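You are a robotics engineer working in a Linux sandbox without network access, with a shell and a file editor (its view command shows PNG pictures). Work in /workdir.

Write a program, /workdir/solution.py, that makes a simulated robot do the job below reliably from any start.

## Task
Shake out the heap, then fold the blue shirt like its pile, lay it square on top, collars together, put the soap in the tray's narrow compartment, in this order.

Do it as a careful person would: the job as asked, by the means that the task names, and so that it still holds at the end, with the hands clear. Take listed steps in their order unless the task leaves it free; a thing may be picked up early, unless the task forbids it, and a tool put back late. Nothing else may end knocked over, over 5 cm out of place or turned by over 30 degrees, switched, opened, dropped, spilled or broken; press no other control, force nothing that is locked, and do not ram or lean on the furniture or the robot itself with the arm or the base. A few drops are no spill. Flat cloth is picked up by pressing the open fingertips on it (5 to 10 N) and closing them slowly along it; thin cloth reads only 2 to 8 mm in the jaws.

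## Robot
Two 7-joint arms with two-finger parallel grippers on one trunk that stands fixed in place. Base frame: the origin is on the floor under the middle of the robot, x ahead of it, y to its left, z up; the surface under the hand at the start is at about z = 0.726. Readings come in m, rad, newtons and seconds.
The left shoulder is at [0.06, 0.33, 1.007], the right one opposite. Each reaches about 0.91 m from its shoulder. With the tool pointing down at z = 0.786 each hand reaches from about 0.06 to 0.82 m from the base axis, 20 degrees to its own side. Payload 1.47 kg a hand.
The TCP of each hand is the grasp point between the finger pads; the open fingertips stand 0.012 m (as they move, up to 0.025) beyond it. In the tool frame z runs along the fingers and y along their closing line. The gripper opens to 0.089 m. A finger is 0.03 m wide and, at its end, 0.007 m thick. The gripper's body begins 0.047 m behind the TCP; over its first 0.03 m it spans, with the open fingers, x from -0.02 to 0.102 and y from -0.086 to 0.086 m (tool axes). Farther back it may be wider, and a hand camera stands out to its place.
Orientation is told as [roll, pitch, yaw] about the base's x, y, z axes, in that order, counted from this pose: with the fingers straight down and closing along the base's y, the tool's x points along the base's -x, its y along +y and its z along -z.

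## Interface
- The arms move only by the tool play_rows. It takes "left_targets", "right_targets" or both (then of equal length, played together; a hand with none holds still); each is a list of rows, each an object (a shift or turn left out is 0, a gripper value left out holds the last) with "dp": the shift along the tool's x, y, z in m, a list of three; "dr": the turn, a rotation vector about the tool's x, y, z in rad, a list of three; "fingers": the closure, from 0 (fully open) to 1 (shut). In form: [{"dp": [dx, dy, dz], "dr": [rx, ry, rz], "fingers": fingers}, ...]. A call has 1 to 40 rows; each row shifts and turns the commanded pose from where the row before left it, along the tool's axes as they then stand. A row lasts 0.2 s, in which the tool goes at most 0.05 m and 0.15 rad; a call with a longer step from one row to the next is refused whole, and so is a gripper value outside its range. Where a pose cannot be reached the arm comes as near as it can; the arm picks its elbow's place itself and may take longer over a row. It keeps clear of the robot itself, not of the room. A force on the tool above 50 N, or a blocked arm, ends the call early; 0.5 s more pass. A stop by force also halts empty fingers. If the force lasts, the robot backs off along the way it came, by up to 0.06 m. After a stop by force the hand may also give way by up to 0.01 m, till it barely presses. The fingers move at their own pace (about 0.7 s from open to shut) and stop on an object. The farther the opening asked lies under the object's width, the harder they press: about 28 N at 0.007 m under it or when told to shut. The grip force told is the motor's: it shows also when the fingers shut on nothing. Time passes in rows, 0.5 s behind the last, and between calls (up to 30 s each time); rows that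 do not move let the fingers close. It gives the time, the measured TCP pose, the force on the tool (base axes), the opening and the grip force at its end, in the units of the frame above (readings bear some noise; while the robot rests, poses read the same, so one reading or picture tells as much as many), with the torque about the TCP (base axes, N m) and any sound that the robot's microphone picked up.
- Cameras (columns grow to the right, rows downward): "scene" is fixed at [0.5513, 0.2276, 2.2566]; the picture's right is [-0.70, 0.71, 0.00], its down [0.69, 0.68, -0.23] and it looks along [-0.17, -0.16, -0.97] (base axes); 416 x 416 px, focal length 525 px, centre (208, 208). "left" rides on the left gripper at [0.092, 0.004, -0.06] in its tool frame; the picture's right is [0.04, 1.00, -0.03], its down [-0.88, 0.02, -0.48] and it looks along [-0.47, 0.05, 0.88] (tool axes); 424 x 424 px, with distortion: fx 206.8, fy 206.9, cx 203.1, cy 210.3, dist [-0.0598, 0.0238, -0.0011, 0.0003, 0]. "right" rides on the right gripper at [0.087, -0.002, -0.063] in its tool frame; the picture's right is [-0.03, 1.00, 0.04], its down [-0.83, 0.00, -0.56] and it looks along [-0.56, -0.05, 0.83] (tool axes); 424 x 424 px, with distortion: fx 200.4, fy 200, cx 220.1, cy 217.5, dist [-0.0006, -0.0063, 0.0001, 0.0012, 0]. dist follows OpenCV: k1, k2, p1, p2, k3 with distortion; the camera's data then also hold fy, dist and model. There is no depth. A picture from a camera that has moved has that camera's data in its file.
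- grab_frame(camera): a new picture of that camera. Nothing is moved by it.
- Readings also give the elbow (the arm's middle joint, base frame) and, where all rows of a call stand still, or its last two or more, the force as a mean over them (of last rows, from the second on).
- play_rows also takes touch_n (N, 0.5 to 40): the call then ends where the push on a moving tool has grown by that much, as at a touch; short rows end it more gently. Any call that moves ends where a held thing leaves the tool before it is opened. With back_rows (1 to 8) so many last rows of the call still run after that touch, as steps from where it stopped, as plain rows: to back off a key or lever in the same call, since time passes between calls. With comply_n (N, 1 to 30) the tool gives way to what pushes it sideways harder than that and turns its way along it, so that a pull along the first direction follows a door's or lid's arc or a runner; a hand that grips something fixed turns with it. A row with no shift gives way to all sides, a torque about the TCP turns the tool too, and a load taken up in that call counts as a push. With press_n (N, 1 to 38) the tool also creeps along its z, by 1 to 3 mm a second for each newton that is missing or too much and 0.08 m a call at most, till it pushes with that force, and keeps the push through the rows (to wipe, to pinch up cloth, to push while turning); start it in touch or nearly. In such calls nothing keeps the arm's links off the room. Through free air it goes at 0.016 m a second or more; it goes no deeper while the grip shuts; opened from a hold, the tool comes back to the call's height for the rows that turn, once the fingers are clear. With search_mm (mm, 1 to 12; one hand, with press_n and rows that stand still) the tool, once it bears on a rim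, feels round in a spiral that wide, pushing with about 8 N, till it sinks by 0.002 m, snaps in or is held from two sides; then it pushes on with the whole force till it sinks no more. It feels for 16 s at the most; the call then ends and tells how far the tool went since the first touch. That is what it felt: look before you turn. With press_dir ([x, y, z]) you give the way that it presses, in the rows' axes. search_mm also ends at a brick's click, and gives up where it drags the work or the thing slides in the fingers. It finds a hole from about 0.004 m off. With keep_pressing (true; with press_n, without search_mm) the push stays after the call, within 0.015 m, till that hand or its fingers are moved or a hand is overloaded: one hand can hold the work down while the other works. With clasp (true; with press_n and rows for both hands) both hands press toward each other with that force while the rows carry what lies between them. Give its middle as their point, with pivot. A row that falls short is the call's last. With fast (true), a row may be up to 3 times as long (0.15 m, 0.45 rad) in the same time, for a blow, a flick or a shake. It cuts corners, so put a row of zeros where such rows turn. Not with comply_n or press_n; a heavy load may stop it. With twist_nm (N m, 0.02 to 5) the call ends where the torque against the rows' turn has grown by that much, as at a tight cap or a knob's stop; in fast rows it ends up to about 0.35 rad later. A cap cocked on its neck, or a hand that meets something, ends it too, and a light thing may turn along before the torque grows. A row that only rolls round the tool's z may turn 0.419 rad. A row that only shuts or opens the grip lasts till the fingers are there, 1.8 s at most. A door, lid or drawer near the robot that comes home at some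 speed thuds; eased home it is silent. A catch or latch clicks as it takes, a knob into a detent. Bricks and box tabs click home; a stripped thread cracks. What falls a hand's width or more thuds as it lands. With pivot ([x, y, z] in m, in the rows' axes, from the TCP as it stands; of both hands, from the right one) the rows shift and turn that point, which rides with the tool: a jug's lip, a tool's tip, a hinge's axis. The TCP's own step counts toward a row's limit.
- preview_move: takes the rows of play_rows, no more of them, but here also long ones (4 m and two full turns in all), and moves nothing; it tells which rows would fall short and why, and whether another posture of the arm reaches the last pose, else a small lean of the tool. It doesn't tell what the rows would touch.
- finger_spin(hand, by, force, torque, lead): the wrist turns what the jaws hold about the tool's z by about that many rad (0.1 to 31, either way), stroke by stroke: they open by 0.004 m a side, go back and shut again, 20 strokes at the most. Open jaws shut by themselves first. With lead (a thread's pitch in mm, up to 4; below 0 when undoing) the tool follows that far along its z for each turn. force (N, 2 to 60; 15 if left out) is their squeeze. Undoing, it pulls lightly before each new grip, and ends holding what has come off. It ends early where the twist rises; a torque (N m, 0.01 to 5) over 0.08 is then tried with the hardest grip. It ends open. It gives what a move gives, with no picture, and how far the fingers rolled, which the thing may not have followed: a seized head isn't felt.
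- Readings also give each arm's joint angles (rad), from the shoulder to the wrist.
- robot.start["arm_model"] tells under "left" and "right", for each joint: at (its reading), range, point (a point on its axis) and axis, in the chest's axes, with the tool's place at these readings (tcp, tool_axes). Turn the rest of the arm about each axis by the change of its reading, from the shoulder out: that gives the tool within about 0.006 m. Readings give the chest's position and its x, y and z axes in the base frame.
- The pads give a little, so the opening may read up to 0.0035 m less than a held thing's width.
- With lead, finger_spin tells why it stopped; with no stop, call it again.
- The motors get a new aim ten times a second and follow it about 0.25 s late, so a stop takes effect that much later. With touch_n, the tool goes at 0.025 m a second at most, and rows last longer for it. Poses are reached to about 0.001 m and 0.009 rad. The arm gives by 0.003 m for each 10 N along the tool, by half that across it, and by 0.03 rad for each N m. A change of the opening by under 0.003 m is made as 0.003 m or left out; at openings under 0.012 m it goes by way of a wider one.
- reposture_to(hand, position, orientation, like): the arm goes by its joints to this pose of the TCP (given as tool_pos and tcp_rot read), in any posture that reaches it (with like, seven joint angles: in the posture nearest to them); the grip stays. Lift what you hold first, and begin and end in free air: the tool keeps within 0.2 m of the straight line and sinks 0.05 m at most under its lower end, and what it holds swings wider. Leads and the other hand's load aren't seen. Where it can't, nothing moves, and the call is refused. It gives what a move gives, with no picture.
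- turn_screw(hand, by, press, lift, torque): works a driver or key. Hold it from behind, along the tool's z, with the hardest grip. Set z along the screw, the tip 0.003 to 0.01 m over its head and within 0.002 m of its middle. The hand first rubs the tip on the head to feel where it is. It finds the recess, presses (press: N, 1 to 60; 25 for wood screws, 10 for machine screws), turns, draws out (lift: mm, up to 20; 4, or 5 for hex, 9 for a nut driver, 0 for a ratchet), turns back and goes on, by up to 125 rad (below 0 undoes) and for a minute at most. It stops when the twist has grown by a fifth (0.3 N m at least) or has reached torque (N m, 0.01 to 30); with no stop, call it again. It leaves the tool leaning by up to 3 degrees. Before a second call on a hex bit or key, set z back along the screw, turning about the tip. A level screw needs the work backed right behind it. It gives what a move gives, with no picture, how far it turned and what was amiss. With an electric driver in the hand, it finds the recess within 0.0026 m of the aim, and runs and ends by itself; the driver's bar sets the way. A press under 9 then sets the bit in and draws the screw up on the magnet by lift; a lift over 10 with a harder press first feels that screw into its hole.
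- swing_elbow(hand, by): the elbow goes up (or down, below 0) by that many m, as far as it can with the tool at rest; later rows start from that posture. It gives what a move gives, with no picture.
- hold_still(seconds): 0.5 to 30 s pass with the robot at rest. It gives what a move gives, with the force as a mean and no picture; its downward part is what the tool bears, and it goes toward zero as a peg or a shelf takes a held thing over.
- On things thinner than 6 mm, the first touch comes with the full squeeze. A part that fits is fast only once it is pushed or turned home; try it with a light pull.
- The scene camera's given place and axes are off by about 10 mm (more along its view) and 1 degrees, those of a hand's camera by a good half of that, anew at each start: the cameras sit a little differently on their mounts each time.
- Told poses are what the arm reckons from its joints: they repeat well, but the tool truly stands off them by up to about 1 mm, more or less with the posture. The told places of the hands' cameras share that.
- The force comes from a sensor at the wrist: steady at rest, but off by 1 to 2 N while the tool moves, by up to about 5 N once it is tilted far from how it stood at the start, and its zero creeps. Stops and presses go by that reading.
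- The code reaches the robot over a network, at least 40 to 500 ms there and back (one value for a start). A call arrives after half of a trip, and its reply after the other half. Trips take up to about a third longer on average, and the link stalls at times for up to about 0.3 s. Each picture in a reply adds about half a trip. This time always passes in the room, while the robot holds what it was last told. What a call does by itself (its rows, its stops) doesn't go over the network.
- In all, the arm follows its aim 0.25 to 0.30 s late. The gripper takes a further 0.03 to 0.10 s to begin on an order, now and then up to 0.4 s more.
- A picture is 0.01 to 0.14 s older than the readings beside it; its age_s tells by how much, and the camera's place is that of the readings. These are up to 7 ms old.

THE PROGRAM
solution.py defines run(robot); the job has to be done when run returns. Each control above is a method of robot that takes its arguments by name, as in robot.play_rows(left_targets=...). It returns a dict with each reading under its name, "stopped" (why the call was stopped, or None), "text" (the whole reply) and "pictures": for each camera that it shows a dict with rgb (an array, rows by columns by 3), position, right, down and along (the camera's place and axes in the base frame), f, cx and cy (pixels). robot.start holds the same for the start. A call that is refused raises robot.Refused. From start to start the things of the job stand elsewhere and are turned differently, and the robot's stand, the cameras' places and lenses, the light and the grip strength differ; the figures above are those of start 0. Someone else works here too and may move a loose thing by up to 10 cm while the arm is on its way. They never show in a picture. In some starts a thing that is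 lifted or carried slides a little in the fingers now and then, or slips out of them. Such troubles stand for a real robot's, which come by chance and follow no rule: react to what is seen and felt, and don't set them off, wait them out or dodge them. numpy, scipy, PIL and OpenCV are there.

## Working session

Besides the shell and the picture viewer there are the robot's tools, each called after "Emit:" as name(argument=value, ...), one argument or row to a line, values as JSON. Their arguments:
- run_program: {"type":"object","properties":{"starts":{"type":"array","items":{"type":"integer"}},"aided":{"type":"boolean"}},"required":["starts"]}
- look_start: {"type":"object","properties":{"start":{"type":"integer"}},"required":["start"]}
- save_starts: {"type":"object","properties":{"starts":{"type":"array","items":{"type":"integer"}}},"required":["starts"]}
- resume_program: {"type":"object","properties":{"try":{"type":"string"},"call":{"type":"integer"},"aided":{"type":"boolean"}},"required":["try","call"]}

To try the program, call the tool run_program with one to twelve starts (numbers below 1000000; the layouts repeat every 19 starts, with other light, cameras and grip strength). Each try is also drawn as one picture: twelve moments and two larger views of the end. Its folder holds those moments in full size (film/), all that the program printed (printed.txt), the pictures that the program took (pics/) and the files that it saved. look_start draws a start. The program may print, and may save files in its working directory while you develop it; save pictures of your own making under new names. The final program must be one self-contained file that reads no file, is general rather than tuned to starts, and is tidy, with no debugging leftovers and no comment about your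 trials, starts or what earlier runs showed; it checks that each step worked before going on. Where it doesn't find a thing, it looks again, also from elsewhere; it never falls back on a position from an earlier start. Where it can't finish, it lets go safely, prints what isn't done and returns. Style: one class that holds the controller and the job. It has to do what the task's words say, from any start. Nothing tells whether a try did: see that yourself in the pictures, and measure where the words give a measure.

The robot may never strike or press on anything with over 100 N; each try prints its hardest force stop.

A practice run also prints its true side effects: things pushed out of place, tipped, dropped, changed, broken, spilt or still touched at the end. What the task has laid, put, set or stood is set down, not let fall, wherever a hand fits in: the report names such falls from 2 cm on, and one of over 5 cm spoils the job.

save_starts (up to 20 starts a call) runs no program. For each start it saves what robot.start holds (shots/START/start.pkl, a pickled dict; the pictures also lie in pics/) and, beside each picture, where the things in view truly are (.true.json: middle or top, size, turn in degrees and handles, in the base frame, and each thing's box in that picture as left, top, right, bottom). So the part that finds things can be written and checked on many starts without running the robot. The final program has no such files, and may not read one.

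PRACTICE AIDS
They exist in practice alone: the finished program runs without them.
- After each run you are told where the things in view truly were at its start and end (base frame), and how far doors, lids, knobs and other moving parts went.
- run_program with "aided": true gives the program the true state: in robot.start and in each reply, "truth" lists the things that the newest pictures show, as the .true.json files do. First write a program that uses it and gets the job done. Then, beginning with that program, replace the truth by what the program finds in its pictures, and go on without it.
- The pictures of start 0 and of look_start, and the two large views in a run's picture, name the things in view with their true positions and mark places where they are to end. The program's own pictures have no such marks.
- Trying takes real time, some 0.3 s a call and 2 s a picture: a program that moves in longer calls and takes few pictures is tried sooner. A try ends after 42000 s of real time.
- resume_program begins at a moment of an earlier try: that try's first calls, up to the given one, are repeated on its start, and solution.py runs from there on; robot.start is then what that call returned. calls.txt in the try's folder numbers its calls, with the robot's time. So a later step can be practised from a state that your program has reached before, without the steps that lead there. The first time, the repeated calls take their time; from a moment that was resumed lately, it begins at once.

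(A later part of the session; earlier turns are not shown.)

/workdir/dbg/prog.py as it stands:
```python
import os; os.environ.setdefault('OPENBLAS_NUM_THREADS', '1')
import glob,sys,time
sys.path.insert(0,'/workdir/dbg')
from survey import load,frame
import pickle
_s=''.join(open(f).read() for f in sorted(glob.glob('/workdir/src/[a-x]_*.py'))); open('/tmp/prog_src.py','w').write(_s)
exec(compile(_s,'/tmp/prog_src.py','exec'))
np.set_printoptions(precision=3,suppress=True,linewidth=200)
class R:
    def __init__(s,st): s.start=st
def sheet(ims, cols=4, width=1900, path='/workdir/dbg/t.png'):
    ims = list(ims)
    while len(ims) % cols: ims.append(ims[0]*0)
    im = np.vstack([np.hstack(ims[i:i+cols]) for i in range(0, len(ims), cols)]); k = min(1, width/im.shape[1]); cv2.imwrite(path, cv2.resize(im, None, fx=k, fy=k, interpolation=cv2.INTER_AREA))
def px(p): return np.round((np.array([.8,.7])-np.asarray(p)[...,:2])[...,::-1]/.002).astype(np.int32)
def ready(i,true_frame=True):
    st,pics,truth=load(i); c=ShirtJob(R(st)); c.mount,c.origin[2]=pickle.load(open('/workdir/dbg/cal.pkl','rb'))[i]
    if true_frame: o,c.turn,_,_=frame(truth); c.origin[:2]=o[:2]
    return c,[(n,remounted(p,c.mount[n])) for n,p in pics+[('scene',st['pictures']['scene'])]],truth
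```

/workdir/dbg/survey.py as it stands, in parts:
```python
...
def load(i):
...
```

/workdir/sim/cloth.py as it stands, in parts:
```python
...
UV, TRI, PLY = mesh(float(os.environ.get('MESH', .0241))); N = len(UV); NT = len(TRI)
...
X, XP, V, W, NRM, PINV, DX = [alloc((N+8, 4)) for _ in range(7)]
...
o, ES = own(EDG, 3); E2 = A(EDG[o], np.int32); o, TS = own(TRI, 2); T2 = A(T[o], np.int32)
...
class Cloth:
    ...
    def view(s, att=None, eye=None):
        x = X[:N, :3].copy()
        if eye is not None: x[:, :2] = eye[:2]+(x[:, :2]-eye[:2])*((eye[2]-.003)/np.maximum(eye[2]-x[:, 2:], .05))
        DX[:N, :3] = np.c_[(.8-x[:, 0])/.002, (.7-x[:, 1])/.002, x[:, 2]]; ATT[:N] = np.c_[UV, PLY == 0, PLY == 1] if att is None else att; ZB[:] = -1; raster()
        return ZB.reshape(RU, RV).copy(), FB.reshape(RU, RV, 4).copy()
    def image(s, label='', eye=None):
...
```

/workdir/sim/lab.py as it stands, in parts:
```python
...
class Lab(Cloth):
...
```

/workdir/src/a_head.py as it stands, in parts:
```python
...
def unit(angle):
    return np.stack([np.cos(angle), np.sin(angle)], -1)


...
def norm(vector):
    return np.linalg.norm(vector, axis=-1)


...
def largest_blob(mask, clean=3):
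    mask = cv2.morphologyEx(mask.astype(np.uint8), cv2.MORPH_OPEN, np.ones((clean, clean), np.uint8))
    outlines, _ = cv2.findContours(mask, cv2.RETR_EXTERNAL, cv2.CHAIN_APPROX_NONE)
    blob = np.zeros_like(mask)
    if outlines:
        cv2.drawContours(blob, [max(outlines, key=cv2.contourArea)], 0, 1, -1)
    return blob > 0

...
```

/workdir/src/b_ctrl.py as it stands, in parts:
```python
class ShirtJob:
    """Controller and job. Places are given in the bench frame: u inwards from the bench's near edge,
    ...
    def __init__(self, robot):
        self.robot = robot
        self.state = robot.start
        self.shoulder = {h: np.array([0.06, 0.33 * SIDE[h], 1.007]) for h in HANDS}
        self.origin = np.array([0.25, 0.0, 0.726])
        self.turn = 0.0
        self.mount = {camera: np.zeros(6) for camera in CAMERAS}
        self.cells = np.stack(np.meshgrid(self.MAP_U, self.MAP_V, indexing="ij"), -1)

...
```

```bash
cd /workdir; pkill -f gen.py; cat >> src/a_head.py <<'E'
def resampled(outline, spacing):
    """Evenly spaced points round a closed outline."""
    outline = np.vstack([outline, outline[:1]])
    run = np.r_[0, np.cumsum(norm(np.diff(outline, axis=0)))]
    return np.stack([np.interp(np.arange(0, run[-1], spacing), run, column) for column in outline.T], -1)


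def depth_map(mask, cell):
    """How far each cell lies inside the mask; below zero outside it."""
    inner, outer = (cv2.distanceTransform(part.astype(np.uint8), cv2.DIST_L2, 5) for part in (mask, ~mask))
    return (inner - outer) * cell


def turned(points, angle):
    c, s = np.cos(angle), np.sin(angle)
    return np.stack([c * points[..., 0] - s * points[..., 1], s * points[..., 0] + c * points[..., 1]], -1)


E
python3 - <<'E'
s=open('src/a_head.py').read()
s=s.replace('''
Box = ''','''
# The cut of the shirt: length from the hem, and half width, from the hem's corner to the collar.
HALF_CUT = np.array([[0, 0.241], [0.392, 0.241], [0.380, 0.292], [0.503, 0.368], [0.668, 0.073], [0.65, 0.025]])
CUT = np.vstack([HALF_CUT, HALF_CUT[::-1] * [1, -1]])

Box = ''')
open('src/a_head.py','w').write(s)
E
cat > src/e_cloth.py <<'E'
    # ---------------------------------------------------------------- finding the shirt

    def lookup(self, image, points):
        """Values of a map in the cells nearest to these places."""
        index = ((self.cells[0, 0] - points) / self.CELL + 0.5).astype(int)
        return image[index[..., 0].clip(0, image.shape[0] - 1), index[..., 1].clip(0, image.shape[1] - 1)]

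    def drawn(self, outline):
        mask = np.zeros(self.cells.shape[:2], np.uint8)
        return cv2.fillPoly(mask, [np.round((self.cells[0, 0] - outline) / self.CELL).astype(np.int32)[:, ::-1].copy()], 1) > 0

    def outline(self, mask, spacing):
        columns, rows = max(cv2.findContours(mask.astype(np.uint8), cv2.RETR_EXTERNAL, cv2.CHAIN_APPROX_NONE)[0], key=len)[:, 0].T
        return resampled(self.cells[rows, columns][::3], spacing)

    def match_cut(self, cloth):
        """Lay the shirt's cut on the cloth, doubled over where the cloth's near edge is. Gives the pose of the cut
        (the middle of its hem and its heading), where that edge is, and how much stays unexplained."""
        cut, depth = depth_map(self.drawn(CUT), self.CELL), depth_map(cloth, self.CELL)
        crease = np.percentile(np.where(cloth, self.cells[..., 0], 1).min(0)[cloth.any(0)], 40)
        rim, inner = self.outline(cloth, 0.02), self.cells[::22, ::22][cloth[::22, ::22]]
        rim = rim[rim[:, 0] > crease + 0.03]
        weight = np.minimum(rim[:, 0] - crease, 0.25)
        seen = np.vstack([rim, inner])
        seen = np.stack([seen, seen * [-1, 1] + [2 * crease, 0]])[:, None]
        pattern = self.cells[::26, ::26][cut[::26, ::26] > 0]

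        def misfit(poses):
            covered = self.lookup(cut, turned(seen - poses[:, None, :2], -poses[:, 2:])).max(0)
            laid = turned(pattern, poses[:, 2:]) + poses[:, None, :2]
            laid[..., 0] = crease + np.abs(laid[..., 0] - crease)
            off = np.abs(covered[:, :len(rim)])
            return (off / (off + 0.015) @ weight / weight.sum() + (-covered[:, len(rim):] / 0.03).clip(0, 1).mean(1)
                    + (-self.lookup(depth, laid) / 0.05).clip(0, 1).mean(1))

        grid = np.stack(np.meshgrid(crease + np.arange(0, 0.42, 0.04), inner[:, 1].mean() + np.arange(-0.12, 0.13, 0.04),
                                    np.arange(0, 2 * np.pi, 0.13)), -1).reshape(-1, 3)
        from_middle = lambda poses: poses - np.c_[0.35 * unit(poses[:, 2]), np.zeros(len(poses))]
        cost = misfit(from_middle(grid))
        for keep, spread in zip((150, 100, 60, 40, 30, 20, 12, 8, 6, 4), 0.02 * 0.78 ** np.arange(10)):
            trials = grid[np.argsort(cost)[:keep], None] + self.chance.normal(size=(keep, 14, 3)) * [1, 1, 3] * spread * (np.arange(14) > 0)[:, None]
            cost = misfit(from_middle(trials.reshape(-1, 3))).reshape(keep, -1)
            grid, cost = trials[np.arange(keep), cost.argmin(1)], cost.min(1)
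        return from_middle(grid)[cost.argmin()], crease, cost.min()

E
sed -i 's/^        self.turn = 0.0/        self.turn = 0.0\n        self.chance = np.random.default_rng(0)/' src/b_ctrl.py
cat > sim/tfit.py <<'E'
import sys; sys.path.insert(0,'/workdir/dbg')
import prog
from prog import ShirtJob,R,CUT,turned,px,largest_blob
from lab import *
c=Lab(); j=ShirtJob(R({})); ims=[]; res=[]
for s in range(int(sys.argv[1]),int(sys.argv[2])):
    for k,(x,g,sp,cr) in enumerate(pickle.load(open(f'data/{s}.pkl','rb'))[1:]):
        X[:]=x; z,a=c.view(eye=np.array([.07,.15,.7])); m=largest_blob((z>-1)&(j.cells[...,0]>-.03)); t=time.time()
        if m.sum()<5000: continue
        pose,cr0,cost=j.match_cut(m); t=time.time()-t
        p=turned(UV[:,::-1],pose[2])+pose[:2]; p2=turned(UV[:,::-1]*[1,-1],pose[2])+pose[:2]
        for q in (p,p2): q[:,0]=cr0+abs(q[:,0]-cr0)
        e=min(np.median(np.linalg.norm(q-X[:N,:2],axis=1)) for q in (p,p2)); res.append((k,cost,e,m.sum()*4e-6/.32,cr))
        if len(ims)<42:
            im=c.image(f'{s} {cost:.2f} e{e*100:.0f}'); o=turned(prog.resampled(CUT,.01),pose[2])+pose[:2]; o[:,0]=cr0+abs(o[:,0]-cr0); cv2.polylines(im,[px(o)-[50,70]],True,(0,255,255),2); ims.append(im[:,:470])
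sheet(ims,6); r=np.array(res); print(t)
for k in range(4): print(k,(r[r[:,0]==k,2]<.04).mean(), r[r[:,0]==k,3].mean())
for a in np.arange(.1,.7,.05): q=r[(r[:,1]>a)&(r[:,1]<a+.05)]; print(round(a,2),len(q),(q[:,2]<.04).sum())
E
cd sim; time python3 tfit.py 7 60
```

```text
0.14660191535949707
0 0.22641509433962265 0.4476834905660377
1 0.4716981132075472 0.6078379716981132
2 0.5849056603773585 0.6425983490566036
3 0.4716981132075472 0.6456806603773584
0.1 0 0
0.15 4 4
0.2 10 10
0.25 8 8
0.3 15 14
0.35 19 15
0.4 14 10
0.45 24 14
0.5 27 13
0.55 17 4
0.6 14 0
0.65 9 0
real	0m32.594s
user	0m30.955s
sys	0m1.587s
```

View /workdir/dbg/t.png

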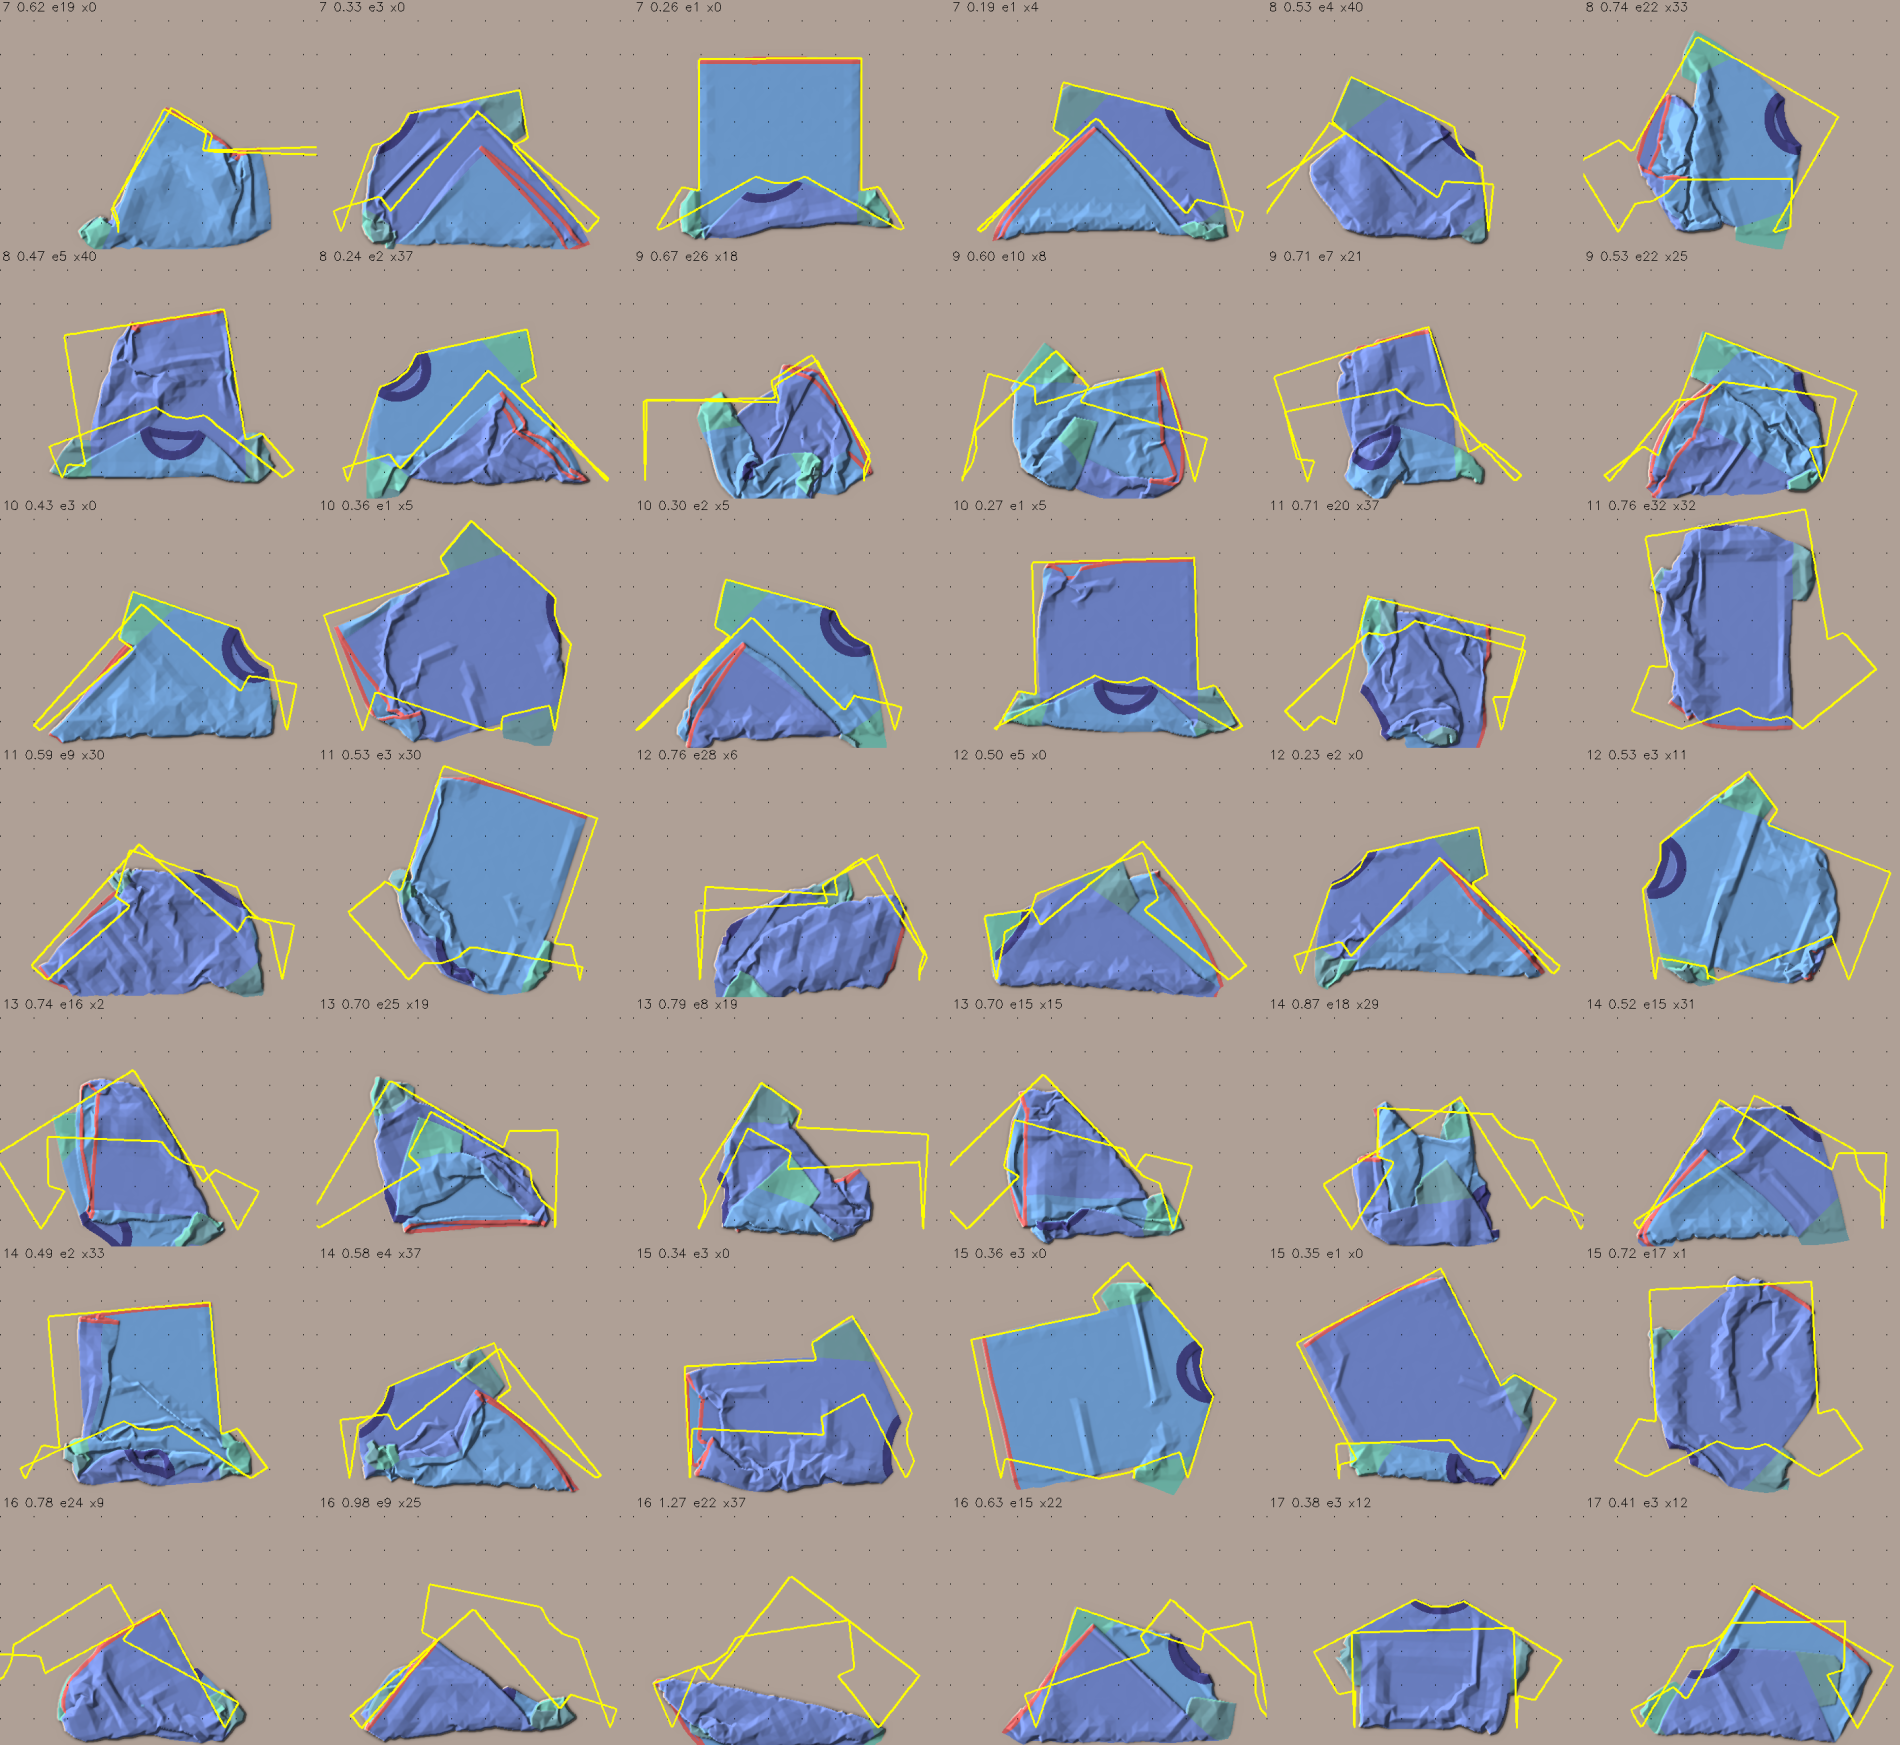

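```bash
cd /workdir; python3 - <<'E'
import pickle,glob,re,numpy as np
for f in sorted(glob.glob('runs/01[014-9]*/hist.pkl'))+glob.glob('runs/00[789]*/hist.pkl'):
    h=pickle.load(open(f,'rb')); t=None; out=[]
    for i,e in enumerate(h):
        k,r=e[1],e[2]
        if 't' not in r: continue
        hs=[x for x in ('left','right') if x+'_targets' in k]
        if hs and k[hs[0]+'_targets'][-1].get('fingers',0)>.99 and t: out.append(f"{len(k[hs[0]+'_targets'])}{'p' if 'press_n' in k else ''}:{r['t']-t:.1f}s w"+'/'.join('%.1f'%(1000*r[x+'_gripper_width']) for x in hs))
        t=r['t']
    print(f[5:8],out)
E
```

```text
010 ['4p:2.6s w0.0/4.2', '4p:2.5s w3.0/2.7', '4p:2.4s w1.1/2.3']
011 ['4p:6.6s w4.6/5.3', '4p:6.6s w6.1/4.2', '4p:3.0s w1.9/3.0']
014 ['26:7.9s w3.0', '4p:2.2s w0.0/3.0', '4p:2.6s w1.9/30.8', '5p:7.6s w4.2/6.1', '5p:7.4s w5.7/3.4']
015 ['4:2.6s w6.1', '4p:6.6s w4.9/4.6', '4p:2.3s w2.3/4.9', '5p:7.8s w5.7/5.3', '5p:7.6s w3.4/6.1']
016 ['4p:6.6s w4.6/3.4', '4p:6.6s w3.4/4.2', '4p:7.2s w4.6/4.9', '4p:6.6s w27.7/8.4']
017 ['4:2.6s w6.1', '1:6.0s w4.9/4.2', '1:6.0s w4.9/4.2', '1:6.0s w4.6/3.4', '1:6.1s w4.2/4.9', '1:6.0s w4.2/2.7', '9:4.5s w3.0']
018 []
019 ['4:2.7s w6.5', '3:6.3s w3.0/4.6', '3:6.4s w4.9/6.1', '3:3.6s w3.4/4.6', '3:3.0s w3.4/4.2', '3:6.4s w3.4/4.9', '3:6.4s w4.9/4.2']
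009 ['4p:2.6s w0.0/4.9', '4p:3.0s w1.9/3.0']
007 ['4p:3.0s w3.0/3.4']
008 ['4p:2.5s w3.0/2.7', '4p:2.7s w4.2/4.2']
```

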